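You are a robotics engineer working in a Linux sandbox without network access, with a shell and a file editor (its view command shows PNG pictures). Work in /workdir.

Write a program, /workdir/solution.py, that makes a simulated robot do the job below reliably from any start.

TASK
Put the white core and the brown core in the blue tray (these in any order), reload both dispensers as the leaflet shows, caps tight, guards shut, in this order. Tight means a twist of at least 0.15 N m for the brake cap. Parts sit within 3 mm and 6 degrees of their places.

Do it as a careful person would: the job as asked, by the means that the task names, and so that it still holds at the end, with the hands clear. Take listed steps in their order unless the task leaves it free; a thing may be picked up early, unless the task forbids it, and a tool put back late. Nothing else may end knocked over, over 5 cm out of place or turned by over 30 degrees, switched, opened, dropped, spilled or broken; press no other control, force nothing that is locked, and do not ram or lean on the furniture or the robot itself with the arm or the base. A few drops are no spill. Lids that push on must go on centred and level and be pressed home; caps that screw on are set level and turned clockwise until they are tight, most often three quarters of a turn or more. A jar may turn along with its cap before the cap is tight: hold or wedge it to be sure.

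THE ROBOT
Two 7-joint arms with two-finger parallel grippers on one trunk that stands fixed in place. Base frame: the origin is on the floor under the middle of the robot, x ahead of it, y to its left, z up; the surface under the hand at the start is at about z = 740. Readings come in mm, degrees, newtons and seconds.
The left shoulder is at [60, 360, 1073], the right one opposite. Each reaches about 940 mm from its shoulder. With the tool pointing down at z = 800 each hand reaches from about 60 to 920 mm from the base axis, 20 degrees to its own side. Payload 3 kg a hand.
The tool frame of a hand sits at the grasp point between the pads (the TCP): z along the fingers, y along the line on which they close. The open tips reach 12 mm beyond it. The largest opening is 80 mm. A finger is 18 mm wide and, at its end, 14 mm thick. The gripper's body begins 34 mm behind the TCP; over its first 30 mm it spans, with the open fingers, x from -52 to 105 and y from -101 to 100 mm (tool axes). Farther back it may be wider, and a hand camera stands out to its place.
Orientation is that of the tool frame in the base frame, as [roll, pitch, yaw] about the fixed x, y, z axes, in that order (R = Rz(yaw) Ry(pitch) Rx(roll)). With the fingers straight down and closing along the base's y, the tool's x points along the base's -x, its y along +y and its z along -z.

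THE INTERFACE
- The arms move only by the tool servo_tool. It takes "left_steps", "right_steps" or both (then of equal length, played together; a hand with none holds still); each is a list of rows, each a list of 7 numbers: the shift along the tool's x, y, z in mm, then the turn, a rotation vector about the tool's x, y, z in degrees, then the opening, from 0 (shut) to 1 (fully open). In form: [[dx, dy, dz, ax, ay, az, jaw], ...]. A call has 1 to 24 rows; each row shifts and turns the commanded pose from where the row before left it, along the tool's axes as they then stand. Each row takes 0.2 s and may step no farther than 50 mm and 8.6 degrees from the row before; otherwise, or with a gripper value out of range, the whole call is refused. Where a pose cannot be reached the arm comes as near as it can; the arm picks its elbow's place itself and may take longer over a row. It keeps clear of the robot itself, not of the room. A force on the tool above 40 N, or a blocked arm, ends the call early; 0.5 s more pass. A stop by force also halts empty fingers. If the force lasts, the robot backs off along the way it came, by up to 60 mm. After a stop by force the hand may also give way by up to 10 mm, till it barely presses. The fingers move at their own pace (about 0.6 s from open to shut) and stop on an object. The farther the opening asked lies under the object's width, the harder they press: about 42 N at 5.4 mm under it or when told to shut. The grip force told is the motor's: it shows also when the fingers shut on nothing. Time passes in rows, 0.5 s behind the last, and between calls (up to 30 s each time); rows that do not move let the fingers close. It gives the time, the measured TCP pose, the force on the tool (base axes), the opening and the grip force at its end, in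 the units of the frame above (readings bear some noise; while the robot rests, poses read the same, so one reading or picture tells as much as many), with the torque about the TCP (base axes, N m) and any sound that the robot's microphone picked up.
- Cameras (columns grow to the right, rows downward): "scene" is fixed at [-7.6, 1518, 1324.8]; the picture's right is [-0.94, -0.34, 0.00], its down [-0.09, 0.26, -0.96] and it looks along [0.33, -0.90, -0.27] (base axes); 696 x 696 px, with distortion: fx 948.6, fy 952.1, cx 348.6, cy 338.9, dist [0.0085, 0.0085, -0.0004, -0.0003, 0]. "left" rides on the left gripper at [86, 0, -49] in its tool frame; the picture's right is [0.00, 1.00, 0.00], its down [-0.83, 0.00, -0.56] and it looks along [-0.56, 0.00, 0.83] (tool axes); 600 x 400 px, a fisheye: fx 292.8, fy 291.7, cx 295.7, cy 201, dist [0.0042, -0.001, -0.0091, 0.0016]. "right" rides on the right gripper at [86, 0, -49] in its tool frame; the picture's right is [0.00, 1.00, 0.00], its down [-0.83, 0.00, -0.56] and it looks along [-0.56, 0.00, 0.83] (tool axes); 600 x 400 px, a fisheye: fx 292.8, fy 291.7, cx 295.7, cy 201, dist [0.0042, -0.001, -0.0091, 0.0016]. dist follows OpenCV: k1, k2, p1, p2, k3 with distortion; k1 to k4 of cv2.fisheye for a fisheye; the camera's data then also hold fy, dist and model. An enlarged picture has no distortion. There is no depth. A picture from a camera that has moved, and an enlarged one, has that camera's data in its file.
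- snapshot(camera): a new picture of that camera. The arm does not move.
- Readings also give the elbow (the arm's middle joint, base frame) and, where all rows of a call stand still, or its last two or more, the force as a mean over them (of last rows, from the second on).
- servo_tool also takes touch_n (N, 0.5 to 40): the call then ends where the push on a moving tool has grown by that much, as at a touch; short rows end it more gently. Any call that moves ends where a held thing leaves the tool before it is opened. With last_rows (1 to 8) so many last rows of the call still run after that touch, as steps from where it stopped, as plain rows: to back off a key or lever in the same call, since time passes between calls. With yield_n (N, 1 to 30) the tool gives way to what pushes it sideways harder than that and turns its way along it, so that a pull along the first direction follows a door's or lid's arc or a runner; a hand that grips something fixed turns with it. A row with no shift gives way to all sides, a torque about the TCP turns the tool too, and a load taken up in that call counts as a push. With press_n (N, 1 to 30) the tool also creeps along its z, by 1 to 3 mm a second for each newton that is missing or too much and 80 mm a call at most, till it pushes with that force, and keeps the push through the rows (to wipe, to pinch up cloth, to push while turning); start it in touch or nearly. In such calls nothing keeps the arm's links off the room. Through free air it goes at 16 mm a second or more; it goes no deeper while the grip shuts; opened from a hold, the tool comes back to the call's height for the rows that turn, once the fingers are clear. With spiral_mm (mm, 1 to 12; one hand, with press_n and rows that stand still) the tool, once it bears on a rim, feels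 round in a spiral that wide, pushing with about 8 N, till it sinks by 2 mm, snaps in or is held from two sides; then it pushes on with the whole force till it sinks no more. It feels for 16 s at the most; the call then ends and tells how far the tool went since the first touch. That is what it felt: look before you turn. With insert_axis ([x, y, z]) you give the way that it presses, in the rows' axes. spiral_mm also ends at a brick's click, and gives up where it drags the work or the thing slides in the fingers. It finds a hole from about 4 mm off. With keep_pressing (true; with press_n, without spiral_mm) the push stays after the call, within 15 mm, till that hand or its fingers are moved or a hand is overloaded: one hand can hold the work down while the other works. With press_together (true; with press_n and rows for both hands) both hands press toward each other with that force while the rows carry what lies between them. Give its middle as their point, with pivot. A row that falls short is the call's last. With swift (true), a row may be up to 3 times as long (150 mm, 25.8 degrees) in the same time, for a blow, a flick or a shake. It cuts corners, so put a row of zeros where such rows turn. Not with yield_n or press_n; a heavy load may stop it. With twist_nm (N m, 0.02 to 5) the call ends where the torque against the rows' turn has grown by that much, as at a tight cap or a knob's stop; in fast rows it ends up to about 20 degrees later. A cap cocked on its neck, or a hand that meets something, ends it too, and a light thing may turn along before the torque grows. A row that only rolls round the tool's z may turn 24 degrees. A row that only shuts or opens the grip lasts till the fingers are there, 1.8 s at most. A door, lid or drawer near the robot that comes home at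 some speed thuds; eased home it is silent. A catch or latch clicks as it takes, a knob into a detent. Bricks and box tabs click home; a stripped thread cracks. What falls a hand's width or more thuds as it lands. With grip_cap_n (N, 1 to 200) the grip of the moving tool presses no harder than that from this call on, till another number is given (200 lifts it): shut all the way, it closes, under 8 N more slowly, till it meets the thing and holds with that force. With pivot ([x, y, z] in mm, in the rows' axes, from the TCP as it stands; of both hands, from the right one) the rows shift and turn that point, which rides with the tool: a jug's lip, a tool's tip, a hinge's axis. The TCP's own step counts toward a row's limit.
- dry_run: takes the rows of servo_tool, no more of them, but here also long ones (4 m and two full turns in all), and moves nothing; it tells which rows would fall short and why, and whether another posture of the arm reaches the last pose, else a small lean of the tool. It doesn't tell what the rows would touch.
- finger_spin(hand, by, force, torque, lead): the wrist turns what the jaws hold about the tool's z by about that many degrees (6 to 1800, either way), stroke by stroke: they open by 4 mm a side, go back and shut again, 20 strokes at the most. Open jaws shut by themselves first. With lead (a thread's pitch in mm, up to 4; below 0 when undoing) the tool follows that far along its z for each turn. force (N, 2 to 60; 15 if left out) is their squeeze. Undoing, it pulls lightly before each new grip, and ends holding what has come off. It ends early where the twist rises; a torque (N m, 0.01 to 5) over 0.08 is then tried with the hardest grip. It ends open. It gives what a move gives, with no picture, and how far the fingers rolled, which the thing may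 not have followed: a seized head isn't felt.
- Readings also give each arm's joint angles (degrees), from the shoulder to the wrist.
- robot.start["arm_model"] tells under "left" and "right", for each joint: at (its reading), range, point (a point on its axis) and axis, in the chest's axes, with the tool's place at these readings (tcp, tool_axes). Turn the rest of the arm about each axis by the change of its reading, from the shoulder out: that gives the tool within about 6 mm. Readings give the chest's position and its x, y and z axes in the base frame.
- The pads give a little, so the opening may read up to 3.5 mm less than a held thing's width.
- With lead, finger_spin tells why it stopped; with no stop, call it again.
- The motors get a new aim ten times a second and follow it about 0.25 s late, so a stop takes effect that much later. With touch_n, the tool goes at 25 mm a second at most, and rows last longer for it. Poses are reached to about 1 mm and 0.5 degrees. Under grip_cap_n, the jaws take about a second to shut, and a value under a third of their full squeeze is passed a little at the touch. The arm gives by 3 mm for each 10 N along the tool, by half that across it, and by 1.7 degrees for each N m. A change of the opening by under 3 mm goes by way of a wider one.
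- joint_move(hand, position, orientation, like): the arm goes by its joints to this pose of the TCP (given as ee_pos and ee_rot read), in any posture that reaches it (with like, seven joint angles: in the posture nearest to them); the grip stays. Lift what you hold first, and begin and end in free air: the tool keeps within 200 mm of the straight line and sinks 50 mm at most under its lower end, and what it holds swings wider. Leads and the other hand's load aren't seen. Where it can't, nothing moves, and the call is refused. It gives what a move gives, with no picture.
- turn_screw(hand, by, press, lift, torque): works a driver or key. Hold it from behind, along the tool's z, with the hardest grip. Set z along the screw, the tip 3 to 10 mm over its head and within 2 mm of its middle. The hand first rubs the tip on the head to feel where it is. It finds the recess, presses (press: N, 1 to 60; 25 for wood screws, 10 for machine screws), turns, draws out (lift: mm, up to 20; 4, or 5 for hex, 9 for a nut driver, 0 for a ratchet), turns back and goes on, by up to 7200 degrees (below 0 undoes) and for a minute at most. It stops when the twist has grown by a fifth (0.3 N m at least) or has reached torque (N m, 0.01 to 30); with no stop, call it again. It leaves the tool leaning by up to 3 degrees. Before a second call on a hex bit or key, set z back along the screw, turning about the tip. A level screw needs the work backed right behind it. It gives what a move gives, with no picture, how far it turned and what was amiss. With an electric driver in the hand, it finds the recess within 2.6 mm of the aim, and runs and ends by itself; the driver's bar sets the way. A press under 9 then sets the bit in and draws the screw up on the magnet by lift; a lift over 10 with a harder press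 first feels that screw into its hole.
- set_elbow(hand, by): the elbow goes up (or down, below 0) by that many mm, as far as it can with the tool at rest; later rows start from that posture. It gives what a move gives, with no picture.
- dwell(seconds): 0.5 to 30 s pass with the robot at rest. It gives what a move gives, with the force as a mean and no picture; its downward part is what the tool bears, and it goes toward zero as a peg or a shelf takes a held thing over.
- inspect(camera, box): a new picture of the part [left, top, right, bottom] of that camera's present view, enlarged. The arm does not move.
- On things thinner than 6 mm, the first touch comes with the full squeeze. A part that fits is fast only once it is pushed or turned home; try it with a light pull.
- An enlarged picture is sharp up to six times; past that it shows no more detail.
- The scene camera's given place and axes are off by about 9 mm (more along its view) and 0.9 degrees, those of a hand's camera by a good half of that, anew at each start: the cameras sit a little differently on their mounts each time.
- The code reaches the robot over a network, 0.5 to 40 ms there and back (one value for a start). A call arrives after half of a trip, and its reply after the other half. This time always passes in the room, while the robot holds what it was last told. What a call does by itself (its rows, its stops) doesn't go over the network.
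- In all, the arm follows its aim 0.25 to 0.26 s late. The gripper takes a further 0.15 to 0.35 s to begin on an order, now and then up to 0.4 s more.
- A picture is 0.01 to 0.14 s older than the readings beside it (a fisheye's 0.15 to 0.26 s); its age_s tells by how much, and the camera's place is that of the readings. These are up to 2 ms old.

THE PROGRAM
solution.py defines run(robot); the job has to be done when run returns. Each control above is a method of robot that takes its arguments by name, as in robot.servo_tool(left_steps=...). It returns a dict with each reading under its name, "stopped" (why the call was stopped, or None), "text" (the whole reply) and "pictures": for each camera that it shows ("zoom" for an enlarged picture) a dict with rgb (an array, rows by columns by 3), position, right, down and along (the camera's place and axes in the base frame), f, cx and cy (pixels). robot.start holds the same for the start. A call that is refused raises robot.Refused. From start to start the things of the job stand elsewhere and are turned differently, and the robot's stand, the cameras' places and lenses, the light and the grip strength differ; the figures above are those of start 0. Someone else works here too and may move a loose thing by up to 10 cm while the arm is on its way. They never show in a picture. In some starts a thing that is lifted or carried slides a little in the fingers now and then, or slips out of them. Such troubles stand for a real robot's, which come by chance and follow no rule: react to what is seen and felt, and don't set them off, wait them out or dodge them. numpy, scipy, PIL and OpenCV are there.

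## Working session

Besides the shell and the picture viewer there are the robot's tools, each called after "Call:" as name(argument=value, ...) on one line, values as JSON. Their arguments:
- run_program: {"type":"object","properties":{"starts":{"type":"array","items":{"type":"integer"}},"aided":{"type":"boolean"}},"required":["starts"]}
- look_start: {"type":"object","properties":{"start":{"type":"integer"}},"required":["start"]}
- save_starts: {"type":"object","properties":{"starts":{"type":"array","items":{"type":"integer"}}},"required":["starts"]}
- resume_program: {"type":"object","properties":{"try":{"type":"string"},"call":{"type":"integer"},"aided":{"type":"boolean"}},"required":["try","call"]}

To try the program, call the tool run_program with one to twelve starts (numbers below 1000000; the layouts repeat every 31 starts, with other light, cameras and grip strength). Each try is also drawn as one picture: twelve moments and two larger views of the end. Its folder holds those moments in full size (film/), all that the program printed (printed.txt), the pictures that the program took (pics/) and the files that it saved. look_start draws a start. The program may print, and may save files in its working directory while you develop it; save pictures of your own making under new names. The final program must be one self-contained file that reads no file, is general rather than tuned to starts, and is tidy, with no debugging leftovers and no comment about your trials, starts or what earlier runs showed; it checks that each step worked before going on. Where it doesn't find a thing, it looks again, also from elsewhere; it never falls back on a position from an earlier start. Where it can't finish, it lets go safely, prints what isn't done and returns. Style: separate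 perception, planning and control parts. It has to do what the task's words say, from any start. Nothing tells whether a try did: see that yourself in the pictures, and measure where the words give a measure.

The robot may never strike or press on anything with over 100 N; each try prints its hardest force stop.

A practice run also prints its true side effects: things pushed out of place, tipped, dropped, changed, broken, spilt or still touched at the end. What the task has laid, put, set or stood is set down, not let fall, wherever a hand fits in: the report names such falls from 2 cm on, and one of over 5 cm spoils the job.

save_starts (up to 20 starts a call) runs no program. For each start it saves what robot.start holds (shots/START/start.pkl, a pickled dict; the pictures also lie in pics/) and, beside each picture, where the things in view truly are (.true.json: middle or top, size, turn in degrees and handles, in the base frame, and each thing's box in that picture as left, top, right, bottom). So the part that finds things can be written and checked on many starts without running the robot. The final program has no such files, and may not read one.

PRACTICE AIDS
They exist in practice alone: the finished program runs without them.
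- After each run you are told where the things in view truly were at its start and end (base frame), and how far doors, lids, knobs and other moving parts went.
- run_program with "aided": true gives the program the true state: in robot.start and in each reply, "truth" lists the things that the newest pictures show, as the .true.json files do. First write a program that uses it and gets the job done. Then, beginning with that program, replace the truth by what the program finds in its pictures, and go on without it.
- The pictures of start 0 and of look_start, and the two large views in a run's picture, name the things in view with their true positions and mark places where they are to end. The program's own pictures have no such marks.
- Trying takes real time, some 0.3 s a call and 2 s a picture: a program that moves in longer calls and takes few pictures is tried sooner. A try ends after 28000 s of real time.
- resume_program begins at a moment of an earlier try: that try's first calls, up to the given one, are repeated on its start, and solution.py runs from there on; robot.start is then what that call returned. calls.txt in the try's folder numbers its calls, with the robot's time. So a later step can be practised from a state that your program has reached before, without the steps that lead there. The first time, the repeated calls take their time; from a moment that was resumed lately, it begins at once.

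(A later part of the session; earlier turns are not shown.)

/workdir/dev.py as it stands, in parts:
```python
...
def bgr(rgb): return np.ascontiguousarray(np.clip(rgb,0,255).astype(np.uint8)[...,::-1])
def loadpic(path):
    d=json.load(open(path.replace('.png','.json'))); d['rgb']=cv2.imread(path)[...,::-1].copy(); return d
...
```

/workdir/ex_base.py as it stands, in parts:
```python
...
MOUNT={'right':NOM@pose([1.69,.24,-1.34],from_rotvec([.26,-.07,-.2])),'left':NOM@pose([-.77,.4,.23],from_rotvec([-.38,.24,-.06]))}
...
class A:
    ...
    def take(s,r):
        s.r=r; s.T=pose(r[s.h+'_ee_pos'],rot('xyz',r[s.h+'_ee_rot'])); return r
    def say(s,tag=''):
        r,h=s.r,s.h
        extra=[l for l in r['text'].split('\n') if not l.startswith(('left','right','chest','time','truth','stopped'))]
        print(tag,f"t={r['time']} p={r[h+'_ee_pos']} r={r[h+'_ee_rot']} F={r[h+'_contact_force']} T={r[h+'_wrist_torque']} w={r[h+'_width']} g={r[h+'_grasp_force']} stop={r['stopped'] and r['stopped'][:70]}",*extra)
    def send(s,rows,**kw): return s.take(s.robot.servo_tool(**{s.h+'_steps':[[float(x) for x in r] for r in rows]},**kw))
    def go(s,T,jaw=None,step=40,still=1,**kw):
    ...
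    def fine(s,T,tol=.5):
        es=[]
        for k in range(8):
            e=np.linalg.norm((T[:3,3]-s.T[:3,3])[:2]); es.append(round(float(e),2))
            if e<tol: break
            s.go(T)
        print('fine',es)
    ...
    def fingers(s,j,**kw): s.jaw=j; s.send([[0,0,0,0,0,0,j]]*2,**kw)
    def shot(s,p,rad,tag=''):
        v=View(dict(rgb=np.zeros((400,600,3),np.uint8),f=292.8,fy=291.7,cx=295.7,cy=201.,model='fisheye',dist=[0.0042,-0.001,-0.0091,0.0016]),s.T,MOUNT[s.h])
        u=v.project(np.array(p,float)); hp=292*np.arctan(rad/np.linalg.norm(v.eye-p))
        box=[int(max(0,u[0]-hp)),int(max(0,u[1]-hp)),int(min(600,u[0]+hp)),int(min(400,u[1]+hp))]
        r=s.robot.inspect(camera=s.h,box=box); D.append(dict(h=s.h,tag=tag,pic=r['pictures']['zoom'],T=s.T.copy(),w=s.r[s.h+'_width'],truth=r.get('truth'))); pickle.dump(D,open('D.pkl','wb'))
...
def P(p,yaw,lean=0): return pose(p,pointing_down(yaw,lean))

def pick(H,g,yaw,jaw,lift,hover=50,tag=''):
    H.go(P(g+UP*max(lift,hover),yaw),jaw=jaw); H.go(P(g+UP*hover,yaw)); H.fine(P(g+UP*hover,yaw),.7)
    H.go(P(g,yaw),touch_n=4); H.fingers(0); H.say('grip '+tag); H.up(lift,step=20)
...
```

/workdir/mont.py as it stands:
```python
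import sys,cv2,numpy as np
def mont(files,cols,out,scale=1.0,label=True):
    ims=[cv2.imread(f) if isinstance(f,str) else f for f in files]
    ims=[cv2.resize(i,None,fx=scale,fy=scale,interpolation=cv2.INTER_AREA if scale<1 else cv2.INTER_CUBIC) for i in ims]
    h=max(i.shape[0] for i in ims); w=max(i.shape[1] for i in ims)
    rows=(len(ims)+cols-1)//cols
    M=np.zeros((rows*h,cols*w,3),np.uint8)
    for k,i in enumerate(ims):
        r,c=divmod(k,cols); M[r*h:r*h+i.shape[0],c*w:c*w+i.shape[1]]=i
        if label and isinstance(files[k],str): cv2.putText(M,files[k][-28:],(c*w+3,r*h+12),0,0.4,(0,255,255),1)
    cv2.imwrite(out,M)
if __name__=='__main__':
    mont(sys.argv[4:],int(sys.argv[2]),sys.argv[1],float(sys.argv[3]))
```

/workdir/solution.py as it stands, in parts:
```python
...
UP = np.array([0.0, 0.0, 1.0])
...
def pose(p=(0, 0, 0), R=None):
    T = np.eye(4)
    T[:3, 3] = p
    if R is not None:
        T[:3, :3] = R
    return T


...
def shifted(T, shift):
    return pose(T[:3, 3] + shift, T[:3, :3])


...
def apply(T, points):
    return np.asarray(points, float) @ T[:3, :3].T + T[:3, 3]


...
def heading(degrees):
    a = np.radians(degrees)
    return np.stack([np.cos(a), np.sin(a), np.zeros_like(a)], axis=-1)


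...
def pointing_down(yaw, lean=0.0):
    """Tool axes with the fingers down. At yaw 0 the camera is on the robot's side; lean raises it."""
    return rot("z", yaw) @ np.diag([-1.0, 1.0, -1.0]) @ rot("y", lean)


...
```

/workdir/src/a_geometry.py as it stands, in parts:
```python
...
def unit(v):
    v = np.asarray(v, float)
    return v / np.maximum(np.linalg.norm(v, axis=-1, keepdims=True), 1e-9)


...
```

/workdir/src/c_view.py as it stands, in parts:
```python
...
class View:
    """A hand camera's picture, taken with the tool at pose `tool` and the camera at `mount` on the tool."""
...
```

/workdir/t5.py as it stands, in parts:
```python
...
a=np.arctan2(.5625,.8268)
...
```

View /workdir/v/a.png

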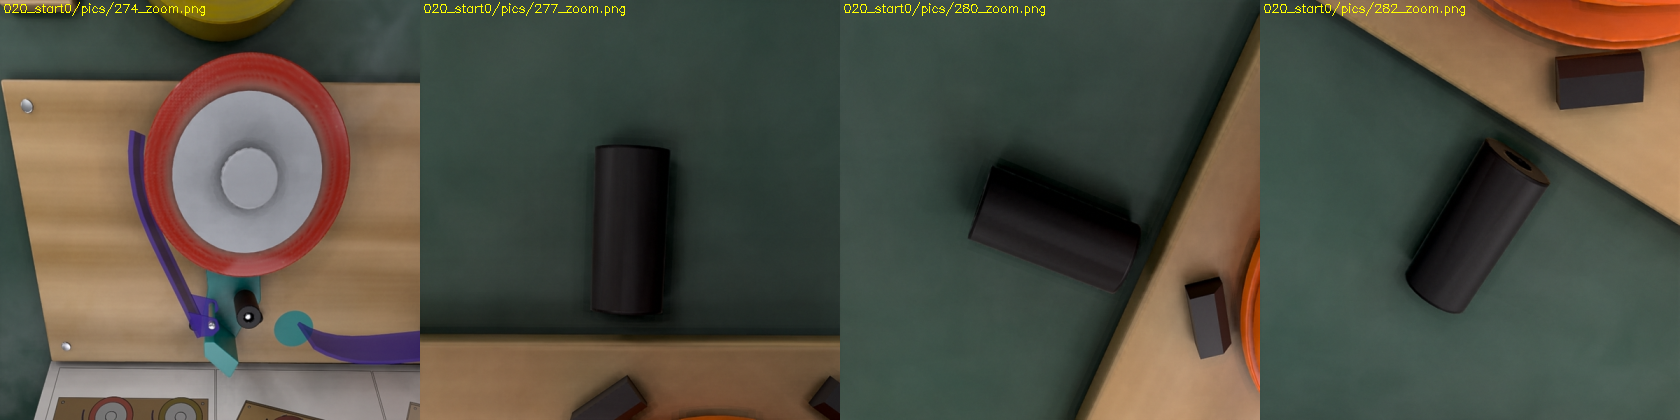

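```bash
cd /workdir; cat > ex.py <<'E'
def run(robot):
    L,R=A(robot,'left'),A(robot,'right')
    c=np.array([562,32,748.5]); g=c+heading(-2.)*-13+UP*4.7
    L.go(P(g+UP*100,-80))
    pick(L,g,-2,.35,90,30,tag='lying'); L.shot(L.T[:3,3]+[13,0,0],40,'held lying')
    GT=P([500,0,860],-90,-45); L.go(GT); L.fine(GT); L.shot(apply(L.T,[-13,0,3]),40,'giver')
    RT=lambda back:pose(apply(L.T,[-24-back,0,3]),pointing_down(90,-45))
    R.go(shifted(RT(70),UP*40),jaw=.4); R.go(RT(40)); R.fine(RT(40)); R.shot(apply(L.T,[-13,0,3]),40,'receiver')
    R.go(RT(0),touch_n=3); R.fine(RT(0)); R.say('in'); R.shot(apply(L.T,[-13,0,3]),40,'receiver in')
    R.fingers(0); R.say('R grips'); L.take(R.r); L.say('L')
    L.fingers(.35); R.take(L.r); R.say('L open')
    L.go(L.T@pose([0,0,-60])); R.take(L.r); R.say('L away'); L.go(P([450,400,1000],0))
    R.go(P([520,-40,860],0)); R.shot(R.T[:3,3]-UP*12,35,'held roller'); R.say('end')
E
cat src/*.py ex_base.py ex.py > solution.py
```

```text
(no output)
```

Call:
resume_program(try="020_start0", call=232, aided=true)

```text
start 0: the program ran to its end; ended at 477 s after 32 calls; force stops 0; side effects: press roller is still touched; picture: runs/021_start0/film.png
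truly, at the start (base frame, mm): white core middle [520.0, 263.0, 770.0], turned -128.0 degrees; scrap tray top [644.0, -443.0, 744.0], turned -86.0 degrees; brown core middle [441.0, -454.0, 770.0], turned -81.0 degrees; orange hand dispenser middle [496.0, 302.0, 770.0], turned 32.0 degrees; pressure roller middle [562.0, 32.0, 748.0], turned 88.0 degrees; yellow refill roll middle [504.0, -150.0, 757.0], turned 90.0 degrees; teal hand dispenser middle [434.0, -409.0, 770.0], turned 9.0 degrees; pressure roller middle [459.0, -239.0, 772.0], turned -68.0 degrees; red refill roll middle [485.0, 11.0, 757.0], turned -81.0 degrees; brake cap middle [823.0, 240.0, 751.0], turned 174.0 degrees; brake cap middle [684.0, 218.0, 751.0], turned 122.0 degrees; teal hand dispenser guard middle [506.0, -345.0, 770.0], turned to 70.0 degrees (shut 14.0, open 70.0); blue tray middle [644.0, -443.0, 755.0], turned -86.0 degrees; orange hand dispenser guard middle [539.0, 389.0, 770.0], turned to 70.0 degrees (shut 14.0, open 70.0); leaflet middle [890.0, -83.0, 873.0], turned -90.0 degrees
truly, at the end (base frame, mm): white core middle [641.0, -394.0, 762.0], turned -66.0 degrees; scrap tray top [644.0, -443.0, 744.0], turned -86.0 degrees; brown core middle [648.0, -491.0, 762.0], turned 49.0 degrees; orange hand dispenser middle [693.0, 55.0, 786.0], turned -88.0 degrees; pressure roller middle [517.0, -40.0, 849.0], turned -158.0 degrees; yellow refill roll middle [504.0, -150.0, 757.0], turned 90.0 degrees; teal hand dispenser middle [688.0, -134.0, 782.0], turned -89.0 degrees; pressure roller middle [730.0, -129.0, 781.0], turned -71.0 degrees; red refill roll middle [642.0, -134.0, 781.0], turned -80.0 degrees; brake cap middle [823.0, 240.0, 751.0], turned 174.0 degrees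; brake cap middle [643.0, -134.0, 810.0], turned 84.0 degrees; teal hand dispenser guard middle [683.0, -186.0, 782.0], turned to 7.5 degrees (shut 14.0, open 70.0); orange hand dispenser guard middle [754.0, -24.0, 790.0], turned to 76.4 degrees (shut 14.0, open 70.0); leaflet middle [890.0, -83.0, 873.0], turned -90.0 degrees; blue tray middle [644.0, -443.0, 755.0], turned -86.0 degrees
truly, parts that move: teal hand dispenser guard turns from 14 (shut) to 70 (open) degrees: 70 at the start, 7.5 to 79.7 on the way, 7.5 at the end; orange hand dispenser guard turns from 14 (shut) to 70 (open) degrees: 70 at the start, 70 to 76.4 on the way, 76.4 at the end
fine [1.24, 0.76, 0.95, 0.66]
grip lying t=446.4 p=[549.7, 32.2, 753.7] r=[-179.8, 0.1, 178.0] F=[-0.3, 0.0, -0.6] T=[0.0, -0.05, 0.02] w=14.8 g=42.6 stop=None
fine [0.76, 0.4]
fine [1.52, 0.72, 0.51, 0.93, 0.83, 0.56, 0.41]
fine [0.86, 0.51, 0.36]
in t=466.9 p=[500.4, -19.6, 875.1] r=[-179.9, 44.8, -89.8] F=[-0.7, 0.0, 0.4] T=[-0.02, 0.02, 0.01] w=32.1 g=0.0 stop=None
R grips t=468.3 p=[500.3, -19.8, 874.9] r=[179.8, 45.2, -89.9] F=[-1.2, -0.5, 0.5] T=[-0.01, -0.01, 0.02] w=15.2 g=41.9 stop=None
L t=468.3 p=[500.2, -0.6, 859.9] r=[-179.5, 44.9, 90.5] F=[1.9, -0.6, -0.6] T=[-0.05, 0.0, 0.04] w=14.8 g=42.0 stop=None
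L open t=469.4 p=[500.5, -19.8, 874.8] r=[179.9, 45.2, -89.9] F=[0.4, -0.4, 1.1] T=[0.0, 0.03, -0.03] w=15.2 g=42.2 stop=None
L away t=470.6 p=[500.7, -19.6, 874.8] r=[179.9, 45.2, -89.9] F=[-0.2, 0.2, -0.2] T=[0.03, -0.02, -0.01] w=15.2 g=42.3 stop=None
end t=477.2 p=[519.8, -40.0, 860.4] r=[-179.6, 0.2, 179.8] F=[-0.8, -0.2, -0.9] T=[0.0, -0.02, 0.01] w=15.2 g=41.9 stop=None
```

```bash
cd /workdir; python3 mont.py v/a.png 5 0.6 $(ls runs/021_start0/pics/*zoom.png | tail -5); python3 - <<'E'
import json,glob,numpy as np
for s in range(31):
    th={}
    for f in glob.glob(f'/workdir/shots/{s}/pics/*.true.json'):
        for t in json.load(open(f))['things']: th[(t['name'],tuple(t.get('centre',t.get('top'))))]=t
    g=lambda n:[t for (k,_),t in th.items() if k==n]
    c=lambda n:' '.join('%d,%d'%tuple(t['centre'][:2]) for t in g(n))
    print(s,'W',c('white core'),[int(t['yaw']+90) for t in g('orange hand dispenser')],'B',c('brown core'),[int(t['yaw']+90) for t in g('teal hand dispenser')],'| rl',' '.join('%d,%d,%d%s'%(*t['centre'],'L' if t['tilt']>5 else '') for t in g('pressure roller')),'| r',c('red refill roll'),'y',c('yellow refill roll'),'| cap',c('brake cap'),'| tr',c('blue tray'),'| lf',c('leaflet'))
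E
```

```text
0 W 520,263 [122] B 441,-454 [99] | rl 562,32,748L 459,-239,772 | r 485,11 y 504,-150 | cap 823,240 684,218 | tr 644,-443 | lf 890,-83
1 W 548,379 [23] B 645,-232 [232] | rl 688,-36,770 473,-241,758 | r 537,197 y 534,16 | cap 771,490 890,376 | tr  | lf 
2 W 573,408 [-6] B 613,-416 [97] | rl 670,-213,758 804,-171,770 | r 597,171 y 595,-48 | cap 835,390 807,259 | tr 787,-392 | lf 
3 W 597,315 [10] B 676,-357 [268] | rl 576,-385,758 798,-175,770 | r 550,154 y 578,-43 | cap 856,406 848,269 | tr  | lf 
4 W 381,442 [-62] B 452,-407 [114] | rl 472,-220,758 385,28,758 | r 375,187 y 392,-77 | cap 775,294 619,263 | tr 690,-372 | lf 795,-23
5 W 518,330 [18] B 396,-466 [-17] | rl 592,-184,770 614,-75,770 | r 449,130 y 454,-156 | cap 815,272 668,209 | tr 780,-455 | lf 844,-80
6 W 536,433 [-15] B 556,-314 [-61] | rl 638,-50,770 705,85,770 | r 504,105 y 520,-57 | cap 818,427 491,288 | tr 811,-334 | lf 891,23
7 W 600,537 [3] B 602,-262 [94] | rl 782,140,770 606,79,758 | r 549,195 y 516,27 | cap 805,418 551,356 | tr 842,-268 | lf 
8 W 551,376 [92] B 573,-303 [13] | rl 762,-132,770 523,-173,772 | r 516,192 y 532,-57 | cap 890,306 737,333 | tr 816,-362 | lf 
9 W 542,331 [-57] B 571,-383 [27] | rl 717,44,770 773,-35,770 | r 524,73 y 564,-124 | cap 897,326 748,304 | tr  | lf 
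10 W 553,476 [59] B 651,-234 [-71] | rl 607,-150,748L 732,-11,770 | r 551,316 y 538,14 | cap 730,435 889,391 | tr 822,-323 | lf 944,70
11 W 599,381 [-89] B 543,-368 [-13] | rl 755,-9,770 721,-43,770 | r 502,85 y 460,-89 | cap 806,277 483,375 | tr 783,-399 | lf 897,-18
12 W 538,416 [10] B 578,-253 [-26] | rl 734,53,770 787,-48,770 | r 541,239 y 568,31 | cap 893,493 779,408 | tr 812,-283 | lf 944,70
13 W 443,300 [58] B 380,-361 [12] | rl 312,63,758 474,-210,758 | r 426,95 y 390,-96 | cap 672,399 660,259 | tr 699,-398 | lf 794,-30
14 W 453,280 [77] B 531,-328 [11] | rl 566,4,758 701,-106,770 | r 490,127 y 490,-89 | cap 870,346 731,306 | tr 797,-420 | lf 894,-30
15 W 624,324 [98] B 576,-358 [10] | rl 749,47,770 762,-124,770 | r 545,114 y 533,-96 | cap 861,417 825,262 | tr  | lf 
16 W 459,355 [106] B 548,-291 [-48] | rl 634,17,770 693,-85,770 | r 496,185 y 468,16 | cap 749,456 804,304 | tr 824,-354 | lf 894,20
17 W 603,339 [111] B 702,-367 [143] | rl 799,155,770 780,15,770 | r 584,103 y 595,-55 | cap 744,425 890,297 | tr 894,-356 | lf 
18 W 412,294 [74] B 402,-312 [-60] | rl 514,-101,770 588,11,770 | r 390,130 y 398,-50 | cap 693,386 695,246 | tr 648,-390 | lf 794,-30
19 W 437,262 [51] B 405,-327 [-8] | rl 467,-197,758 403,-223,772 | r 397,55 y 392,-86 | cap 790,336 624,262 | tr 702,-410 | lf 794,-30
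20 W 694,310 [107] B 609,-409 [124] | rl 721,20,770 524,-144,772 | r 531,141 y 540,-40 | cap 921,325 530,438 | tr 787,-338 | lf 944,20
21 W 616,223 [7] B 663,-420 [58] | rl 801,77,770 565,-142,758 | r 606,59 y 654,-100 | cap 790,385 902,258 | tr  | lf 
22 W 546,339 [138] B 501,-310 [2] | rl 570,-383,758 609,-70,770 | r 506,140 y 487,-125 | cap 787,365 669,289 | tr 826,-400 | lf 895,-20
23 W 515,344 [91] B 489,-319 [-1] | rl 676,-71,770 478,-400,758 | r 520,159 y 467,-123 | cap 839,389 703,272 | tr 758,-381 | lf 
24 W 593,357 [69] B 563,-349 [178] | rl 696,-150,770 542,50,758 | r 500,189 y 494,-54 | cap 804,431 762,315 | tr 697,-364 | lf 
25 W 606,429 [149] B 577,-213 [180] | rl 787,75,770 743,105,770 | r 542,181 y 527,24 | cap 925,462 787,383 | tr 853,-286 | lf 
26 W 520,370 [-2] B 492,-324 [-45] | rl 700,-101,770 649,-289,758 | r 489,100 y 450,-82 | cap 878,335 735,280 | tr 845,-386 | lf 
27 W 444,196 [75] B 489,-388 [-51] | rl 664,-235,770 582,-205,770 | r 435,35 y 462,-142 | cap 649,358 712,201 | tr 720,-424 | lf 
28 W 510,349 [-58] B 518,-462 [134] | rl 638,-257,770 478,-61,758 | r 427,111 y 454,-150 | cap 723,398 768,236 | tr 703,-458 | lf 844,-80
29 W 521,450 [-77] B 493,-329 [32] | rl 746,21,770 678,-27,770 | r 495,218 y 499,-10 | cap 733,480 726,343 | tr 735,-329 | lf 893,24
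30 W 550,357 [201] B 500,-305 [0] | rl 571,-232,754L 561,-385,758 | r 504,134 y 497,-54 | cap 688,286 919,267 | tr  | lf 
```

View /workdir/v/a.png

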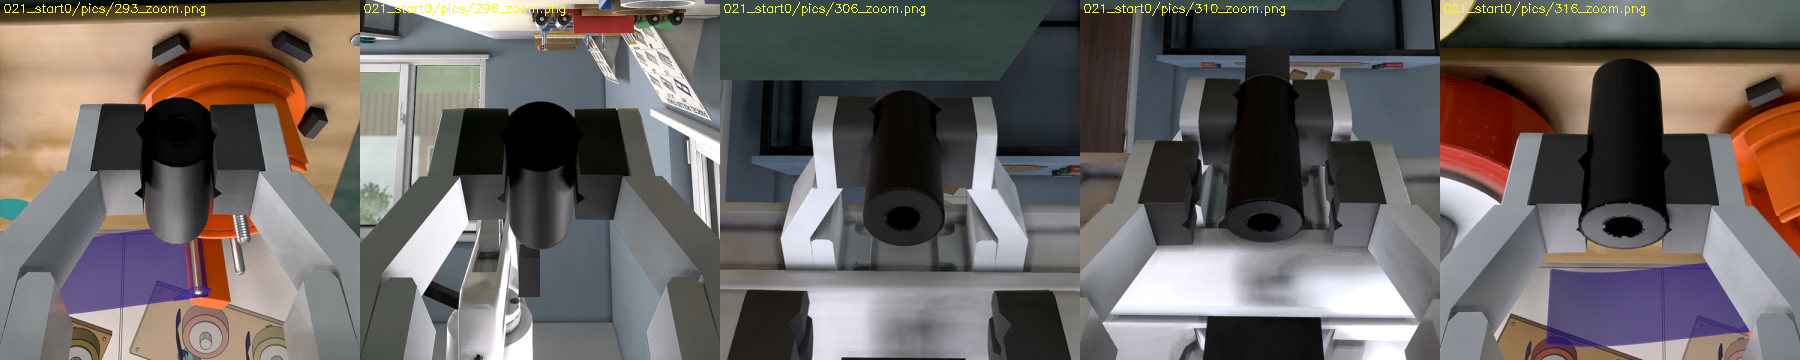

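```bash
cd /workdir; cat > t9.py <<'E'
from dev import *
exec(open('ex_base.py').read().split('class A')[0])
D=pickle.load(open('runs/015_start0/D.pkl','rb'))
ims=[]
for d in D:
    if d['tag']=='leaflet':
        im=cv2.resize(bgr(d['pic']['rgb'])[:400],None,fx=2,fy=2,interpolation=cv2.INTER_CUBIC)
        for k in range(0,600,50): im[::6,k*2]=255; cv2.putText(im,str(k),(k*2,10),0,.4,(0,255,255),1)
        for k in range(0,400,50): im[k*2,::6]=255; cv2.putText(im,str(k),(0,k*2),0,.4,(0,255,255),1)
        ims.append(im)
mont(ims,1,'v/a.png')
E
python3 t9.py; cat t5.py | head -60
```

```text
exec(open('dev.py').read())
a=np.arctan2(.5625,.8268)
NOM=pose([86,0,-49],np.column_stack([[0,1,0],[-np.cos(a),0,-np.sin(a)],[-np.sin(a),0,np.cos(a)]]))
print(np.degrees(a))
for s in list(range(0,40,3)):
    d=pickle.load(open(f'shots/{s}/start.pkl','rb')); o=[]
    for h in('left','right'):
        Tt=pose(d[h+'_ee_pos'],rot('xyz',d[h+'_ee_rot'])); v=View(d['pictures'][h])
        o+=[v.stated[:3,3]-(Tt@NOM)[:3,3],rotvec(v.stated[:3,:3]@(Tt@NOM)[:3,:3].T),v.f,v.cx,v.cy]
    print(s,*o)
mont([f'shots/{s}/pics/000_right.png' for s in range(40)],5,'v/a.png',0.65)
```

View /workdir/v/a.png

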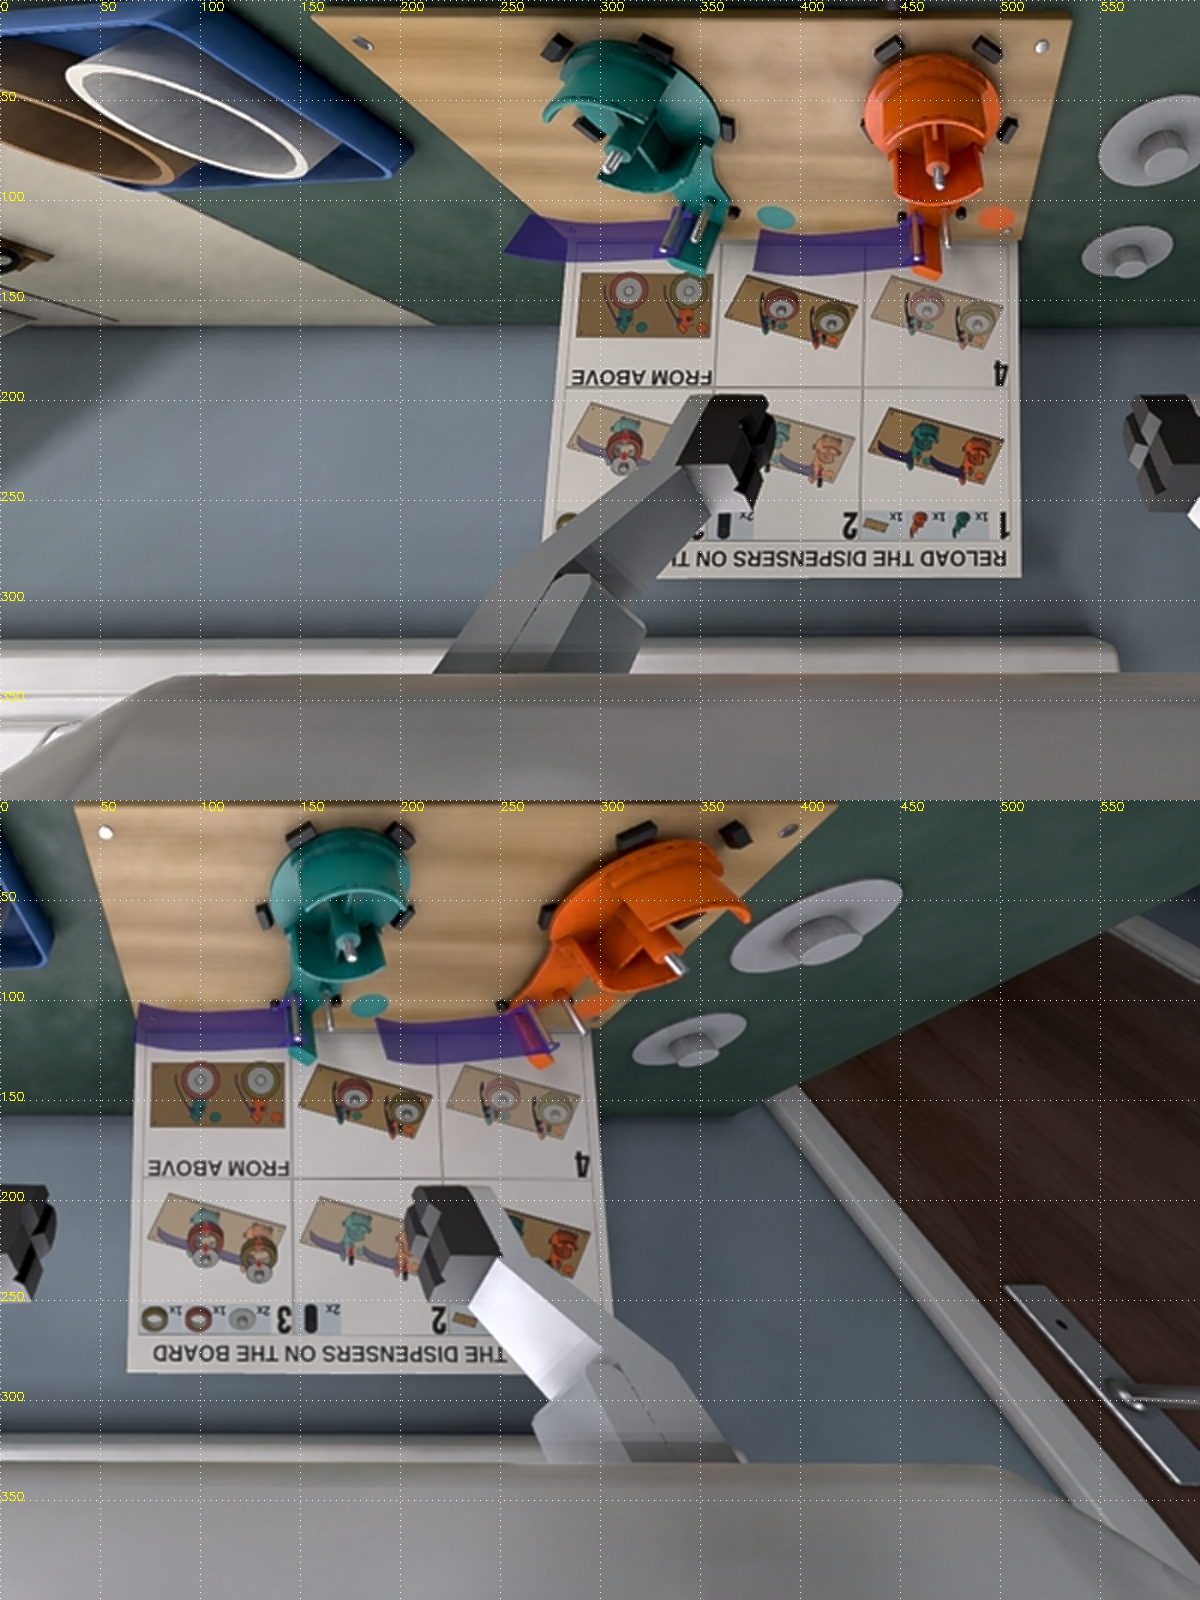

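```bash
cd /workdir; cat > t9.py <<'E'
from dev import *
exec(open('ex_base.py').read().split('class A')[0])
D=pickle.load(open('runs/015_start0/D.pkl','rb'))
a,b=[View(d['pic'],d['T'],MOUNT[d['h']]) for d in D if d['tag']=='leaflet']
def plane(v,u,k,c): d=v.rays(np.array(u,float)); return v.eye+d*(c-v.eye[k])/d[k]
def tri(*vs):
    A=np.zeros((3,3));B=np.zeros(3)
    for e,d in vs: M=np.eye(3)-np.outer(d,d);A+=M;B+=M@e
    return np.linalg.solve(A,B)
R=lambda v,u:(v.eye,v.rays(np.array(u,float)))
print('top l',plane(a,[510.5,288.5],1,127),'top r',plane(b,[63.5,286],1,-293))
print('F of FROM',tri(R(a,[356,192.5]),R(b,[145.5,189.5])),'cross',tri(R(a,[431.5,193.5]),R(b,[220.5,189.7])))
print('bottom l',tri(R(a,[509,120]),R(b,[295,115])))
print('wall',plane(a,[100,162],2,740),plane(a,[580,163],2,740),plane(b,[330,158],2,740),'table left',plane(b,[365,158],2,740),plane(b,[590,50],2,740),'table right',plane(a,[218,162],2,740),plane(a,[30,86],2,740))
s=loadpic('start0/pics/000_scene.png')
class S:
    eye=np.array(s['position'])
    def rays(u): return unit(np.array(s['along'])+np.array(s['right'])*(u[0]-s['cx'])/s['f']+np.array(s['down'])*(u[1]-s['cy'])/s['fy'])
print('leaflet top l',tri(R(a,[510.5,288.5]),R(S,[92,252])))
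print('sill',tri(R(a,[558,327]),R(S,[57,226])), plane(a,[300,319],0,990),plane(a,[100,325],0,950))
E
python3 t9.py; python3 - <<'E'
import cv2
im=cv2.imread('/workdir/shots/0/pics/000_scene.png'); cv2.imwrite('/workdir/v/a.png',cv2.resize(im[150:450,0:300],None,fx=3,fy=3,interpolation=cv2.INTER_CUBIC))
E
```

```text
top l [ 943.61  127.   1005.7 ] top r [ 945.45 -293.   1005.06]
F of FROM [ 860.88 -150.64  864.76] cross [866.35 -15.16 863.89]
bottom l [797.87 128.94 746.7 ]
wall [ 990.57 -901.78  740.  ] [994.65 344.61 740.  ] [992.17 344.66 740.  ] table left [991.74 433.83 740.  ] [658.61 446.17 740.  ] table right [ 990.11 -599.56  740.  ] [ 718.46 -643.81  740.  ]
leaflet top l [ 975.69  130.33 1011.81]
sill [ 985.05  209.89 1067.91] [ 990.   -249.22 1049.33] [ 950.   -547.17 1051.48]
```

View /workdir/v/a.png

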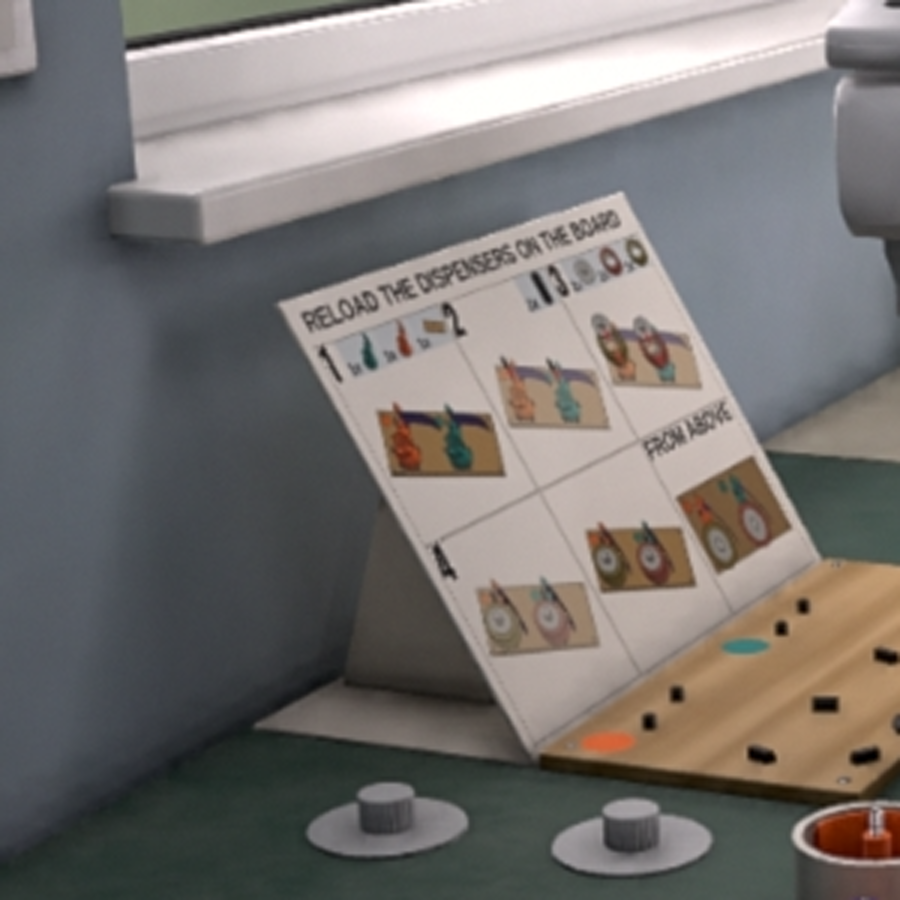

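```bash
cd /workdir; python3 - <<'E'
import pickle,numpy as np
np.set_printoptions(precision=1,suppress=True,linewidth=200)
d=pickle.load(open('shots/0/start.pkl','rb')); print(d.keys()); print(d['arm_model']['left'] if not isinstance(d['arm_model']['left'],dict) else {k:(v if k!='joints' else v[:2]) for k,v in d['arm_model']['left'].items()})
print({k:v for k,v in d['pictures']['left'].items() if k!='rgb'})
P=[];
for s in range(40):
    d=pickle.load(open(f'shots/{s}/start.pkl','rb')); P.append([*d['chest position'],*d['left_ee_pos'],*d['left_ee_rot'],*d['right_ee_pos'],*d['right_ee_rot']])
P=np.abs(np.array(P)); print(P.min(0));print(P.max(0))
E
cat > ex.py <<'E'
import time
def run(robot):
    L,R=A(robot,'left'),A(robot,'right')
    def tm(tag,f):
        t=time.time(); r=f(); print(tag,round(time.time()-t,2),list(r['pictures']),r['time']); return r
    for k in range(2):
        tm('still',lambda:L.send([[0,0,0,0,0,0,1]]))
        r=tm('24 rows',lambda:L.send([[0,0,1-2*k,0,0,0,1]]*24))
        tm('snap',lambda:robot.snapshot(camera='left'))
        tm('zoom',lambda:robot.inspect(camera='left',box=[200,100,300,200]))
        tm('zoom',lambda:robot.inspect(camera='left',box=[100,0,500,300]))
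        tm('dry',lambda:robot.dry_run(left_steps=[[0,0,10,0,0,0,1]]))
        tm('dwell',lambda:robot.dwell(seconds=20))
    t=time.time(); print(r['pictures']['left']['rgb'].shape,time.time()-t,type(r['pictures']),type(r['pictures']['left']))
E
cat src/*.py ex_base.py ex.py > solution.py
```

```text
dict_keys(['stopped', 'text', 'time', 'left_ee_pos', 'left_ee_rot', 'left_contact_force', 'left_wrist_torque', 'left_width', 'left_grasp_force', 'left_joint angles', 'left_elbow', 'right_ee_pos', 'right_ee_rot', 'right_contact_force', 'right_wrist_torque', 'right_width', 'right_grasp_force', 'right_joint angles', 'right_elbow', 'chest position', 'chest axes', 'pictures', 'arm_model'])
{'at': [15.41, -11.26, 5.66, 132.94, 1.29, 58.3, 20.26], 'range': [[-164.0, 164.0], [-99.0, 99.0], [-164.0, 164.0], [6.0, 174.0], [-164.0, 164.0], [-33.0, 179.0], [-209.0, 119.0]], 'point': [[60.0, 360.0, 0.0], [60.0, 360.0, 0.0], [0.5, 376.4, 309.9], [76.0, 347.2, 325.9], [422.4, 217.2, 194.1], [422.4, 217.2, 194.1], [504.9, 186.7, 87.1]], 'axis': [[0.0, 0.0, -1.0], [0.2657, 0.9641, 0.0], [0.1883, -0.0519, -0.9807], [0.3576, 0.9337, 0.0193], [-0.7978, 0.2947, 0.5259], [0.3466, 0.938, 0.0001], [0.0004, -0.0003, 1.0]], 'slides': [False, False, False, False, False, False, False], 'tcp': [504.8, 186.8, -12.9], 'tool_axes': [[-1.0, 0.0003, 0.0004], [0.0003, 1.0, 0.0003], [-0.0004, 0.0003, -1.0]]}
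{'position': array([ 419.1,  185.6, 1108.9]), 'right': array([0., 1., 0.]), 'down': array([ 0.8, -0. ,  0.6]), 'along': array([ 0.6, -0. , -0.8]), 'f': 292.8, 'cx': 295.7, 'cy': 201.0, 'fy': 291.7, 'dist': array([ 0., -0., -0.,  0.]), 'model': 'fisheye', 'age_s': 0.247}
[   0.     0.  1072.8  441.8  158.6  981.9  180.     0.   179.9  452.3  114.1  988.9  180.     0.   179.9]
[   0.2    0.3 1073.2  632.7  401.5 1090.2  180.     0.   180.   662.8  365.6 1087.9  180.     0.   180. ]
```

Call:
run_program(starts=[1,2], aided=true)

```text
start 1: the program crashed; ended at 7 s after 3 calls; force stops 0; side effects: none; picture: runs/022_start1/film.png
truly, at the start (base frame, mm): white core middle [548.0, 379.0, 770.0], turned 132.0 degrees; scrap tray top [846.0, -281.0, 744.0], turned -89.0 degrees; brown core middle [645.0, -232.0, 770.0], turned 52.0 degrees; orange hand dispenser middle [590.0, 396.0, 771.0], turned -67.0 degrees; pressure roller middle [688.0, -36.0, 770.0], turned 143.0 degrees; yellow refill roll middle [534.0, 16.0, 757.0], turned 97.0 degrees; teal hand dispenser middle [618.0, -267.0, 770.0], turned 142.0 degrees; pressure roller middle [473.0, -241.0, 758.0], turned -148.0 degrees; red refill roll middle [537.0, 197.0, 757.0], turned -173.0 degrees; brake cap middle [771.0, 490.0, 751.0], turned -81.0 degrees; brake cap middle [890.0, 376.0, 751.0], turned -92.0 degrees; teal hand dispenser guard middle [521.0, -257.0, 770.0], turned to 70.0 degrees (shut 14.0, open 70.0); orange hand dispenser guard middle [669.0, 341.0, 771.0], turned to 70.0 degrees (shut 14.0, open 70.0)
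truly, at the end (base frame, mm): white core middle [548.0, 379.0, 770.0], turned 132.0 degrees; scrap tray top [846.0, -281.0, 744.0], turned -89.0 degrees; brown core middle [645.0, -232.0, 770.0], turned 52.0 degrees; orange hand dispenser middle [590.0, 396.0, 771.0], turned -67.0 degrees; pressure roller middle [688.0, -36.0, 770.0], turned 143.0 degrees; yellow refill roll middle [534.0, 16.0, 757.0], turned 97.0 degrees; teal hand dispenser middle [618.0, -267.0, 770.0], turned 142.0 degrees; pressure roller middle [473.0, -241.0, 758.0], turned -148.0 degrees; red refill roll middle [537.0, 197.0, 757.0], turned -173.0 degrees; brake cap middle [771.0, 490.0, 751.0], turned -81.0 degrees; brake cap middle [890.0, 376.0, 751.0], turned -92.0 degrees; teal hand dispenser guard middle [521.0, -257.0, 770.0], turned to 70.0 degrees (shut 14.0, open 70.0); orange hand dispenser guard middle [669.0, 341.0, 771.0], turned to 70.0 degrees (shut 14.0, open 70.0)
truly, parts that move: teal hand dispenser guard turns from 14 (shut) to 70 (open) degrees: 70 at the start, 70 to 70 on the way, 70 at the end; orange hand dispenser guard turns from 14 (shut) to 70 (open) degrees: 70 at the start, 70 to 70 on the way, 70 at the end
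still 0.58 [] 1.3
24 rows 2.5 [] 6.6
Traceback (most recent call last):
  File "solution.py", line 387, in run
    tm('snap',lambda:robot.snapshot(camera='left'))
    ~~^^^^^^^^^^^^^^^^^^^^^^^^^^^^^^^^^^^^^^^^^^^^^
  File "solution.py", line 383, in tm
    t=time.time(); r=f(); print(tag,round(time.time()-t,2),list(r['pictures']),r['time']); return r
                                                                               ~^^^^^^^^
KeyError: 'time'

start 2: the program crashed; ended at 6 s after 3 calls; force stops 0; side effects: none; picture: runs/022_start2/film.png
truly, at the start (base frame, mm): white core middle [573.0, 408.0, 770.0], turned 104.0 degrees; scrap tray top [787.0, -392.0, 744.0], turned -118.0 degrees; brown core middle [613.0, -416.0, 770.0], turned -83.0 degrees; orange hand dispenser middle [617.0, 404.0, 770.0], turned -96.0 degrees; pressure roller middle [670.0, -213.0, 758.0], turned 159.0 degrees; yellow refill roll middle [595.0, -48.0, 757.0], turned 88.0 degrees; teal hand dispenser middle [607.0, -371.0, 770.0], turned 7.0 degrees; pressure roller middle [804.0, -171.0, 770.0], turned 178.0 degrees; red refill roll middle [597.0, 171.0, 757.0], turned 116.0 degrees; brake cap middle [835.0, 390.0, 751.0], turned 160.0 degrees; brake cap middle [807.0, 259.0, 751.0], turned -49.0 degrees; orange hand dispenser guard middle [660.0, 317.0, 770.0], turned to 70.0 degrees (shut 14.0, open 70.0); teal hand dispenser guard middle [683.0, -310.0, 770.0], turned to 70.0 degrees (shut 14.0, open 70.0); blue tray middle [787.0, -392.0, 755.0], turned -118.0 degrees
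truly, at the end (base frame, mm): white core middle [573.0, 408.0, 770.0], turned 104.0 degrees; scrap tray top [787.0, -392.0, 744.0], turned -118.0 degrees; brown core middle [613.0, -416.0, 770.0], turned -83.0 degrees; orange hand dispenser middle [617.0, 404.0, 770.0], turned -96.0 degrees; pressure roller middle [670.0, -213.0, 758.0], turned 159.0 degrees; yellow refill roll middle [595.0, -48.0, 757.0], turned 88.0 degrees; teal hand dispenser middle [607.0, -371.0, 770.0], turned 7.0 degrees; pressure roller middle [804.0, -171.0, 770.0], turned 178.0 degrees; red refill roll middle [597.0, 171.0, 757.0], turned 116.0 degrees; brake cap middle [835.0, 390.0, 751.0], turned 160.0 degrees; brake cap middle [807.0, 259.0, 751.0], turned -49.0 degrees; orange hand dispenser guard middle [660.0, 317.0, 770.0], turned to 70.0 degrees (shut 14.0, open 70.0); teal hand dispenser guard middle [683.0, -310.0, 770.0], turned to 70.0 degrees (shut 14.0, open 70.0); blue tray middle [787.0, -392.0, 755.0], turned -118.0 degrees
truly, parts that move: orange hand dispenser guard turns from 14 (shut) to 70 (open) degrees: 70 at the start, 70 to 70 on the way, 70 at the end; teal hand dispenser guard turns from 14 (shut) to 70 (open) degrees: 70 at the start, 70 to 70 on the way, 70 at the end
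still 0.48 [] 0.8
24 rows 2.59 [] 6.1
Traceback (most recent call last):
  File "solution.py", line 387, in run
    tm('snap',lambda:robot.snapshot(camera='left'))
    ~~^^^^^^^^^^^^^^^^^^^^^^^^^^^^^^^^^^^^^^^^^^^^^
  File "solution.py", line 383, in tm
    t=time.time(); r=f(); print(tag,round(time.time()-t,2),list(r['pictures']),r['time']); return r
                                                                               ~^^^^^^^^
KeyError: 'time'
```

```bash
cd /workdir; cat runs/022*/printed.txt
```

```text
still 0.58 [] 1.3
24 rows 2.5 [] 6.6
Traceback (most recent call last):
  File "solution.py", line 387, in run
    tm('snap',lambda:robot.snapshot(camera='left'))
    ~~^^^^^^^^^^^^^^^^^^^^^^^^^^^^^^^^^^^^^^^^^^^^^
  File "solution.py", line 383, in tm
    t=time.time(); r=f(); print(tag,round(time.time()-t,2),list(r['pictures']),r['time']); return r
                                                                               ~^^^^^^^^
KeyError: 'time'
still 0.48 [] 0.8
24 rows 2.59 [] 6.1
Traceback (most recent call last):
  File "solution.py", line 387, in run
    tm('snap',lambda:robot.snapshot(camera='left'))
    ~~^^^^^^^^^^^^^^^^^^^^^^^^^^^^^^^^^^^^^^^^^^^^^
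  File "solution.py", line 383, in tm
    t=time.time(); r=f(); print(tag,round(time.time()-t,2),list(r['pictures']),r['time']); return r
                                                                               ~^^^^^^^^
KeyError: 'time'
```

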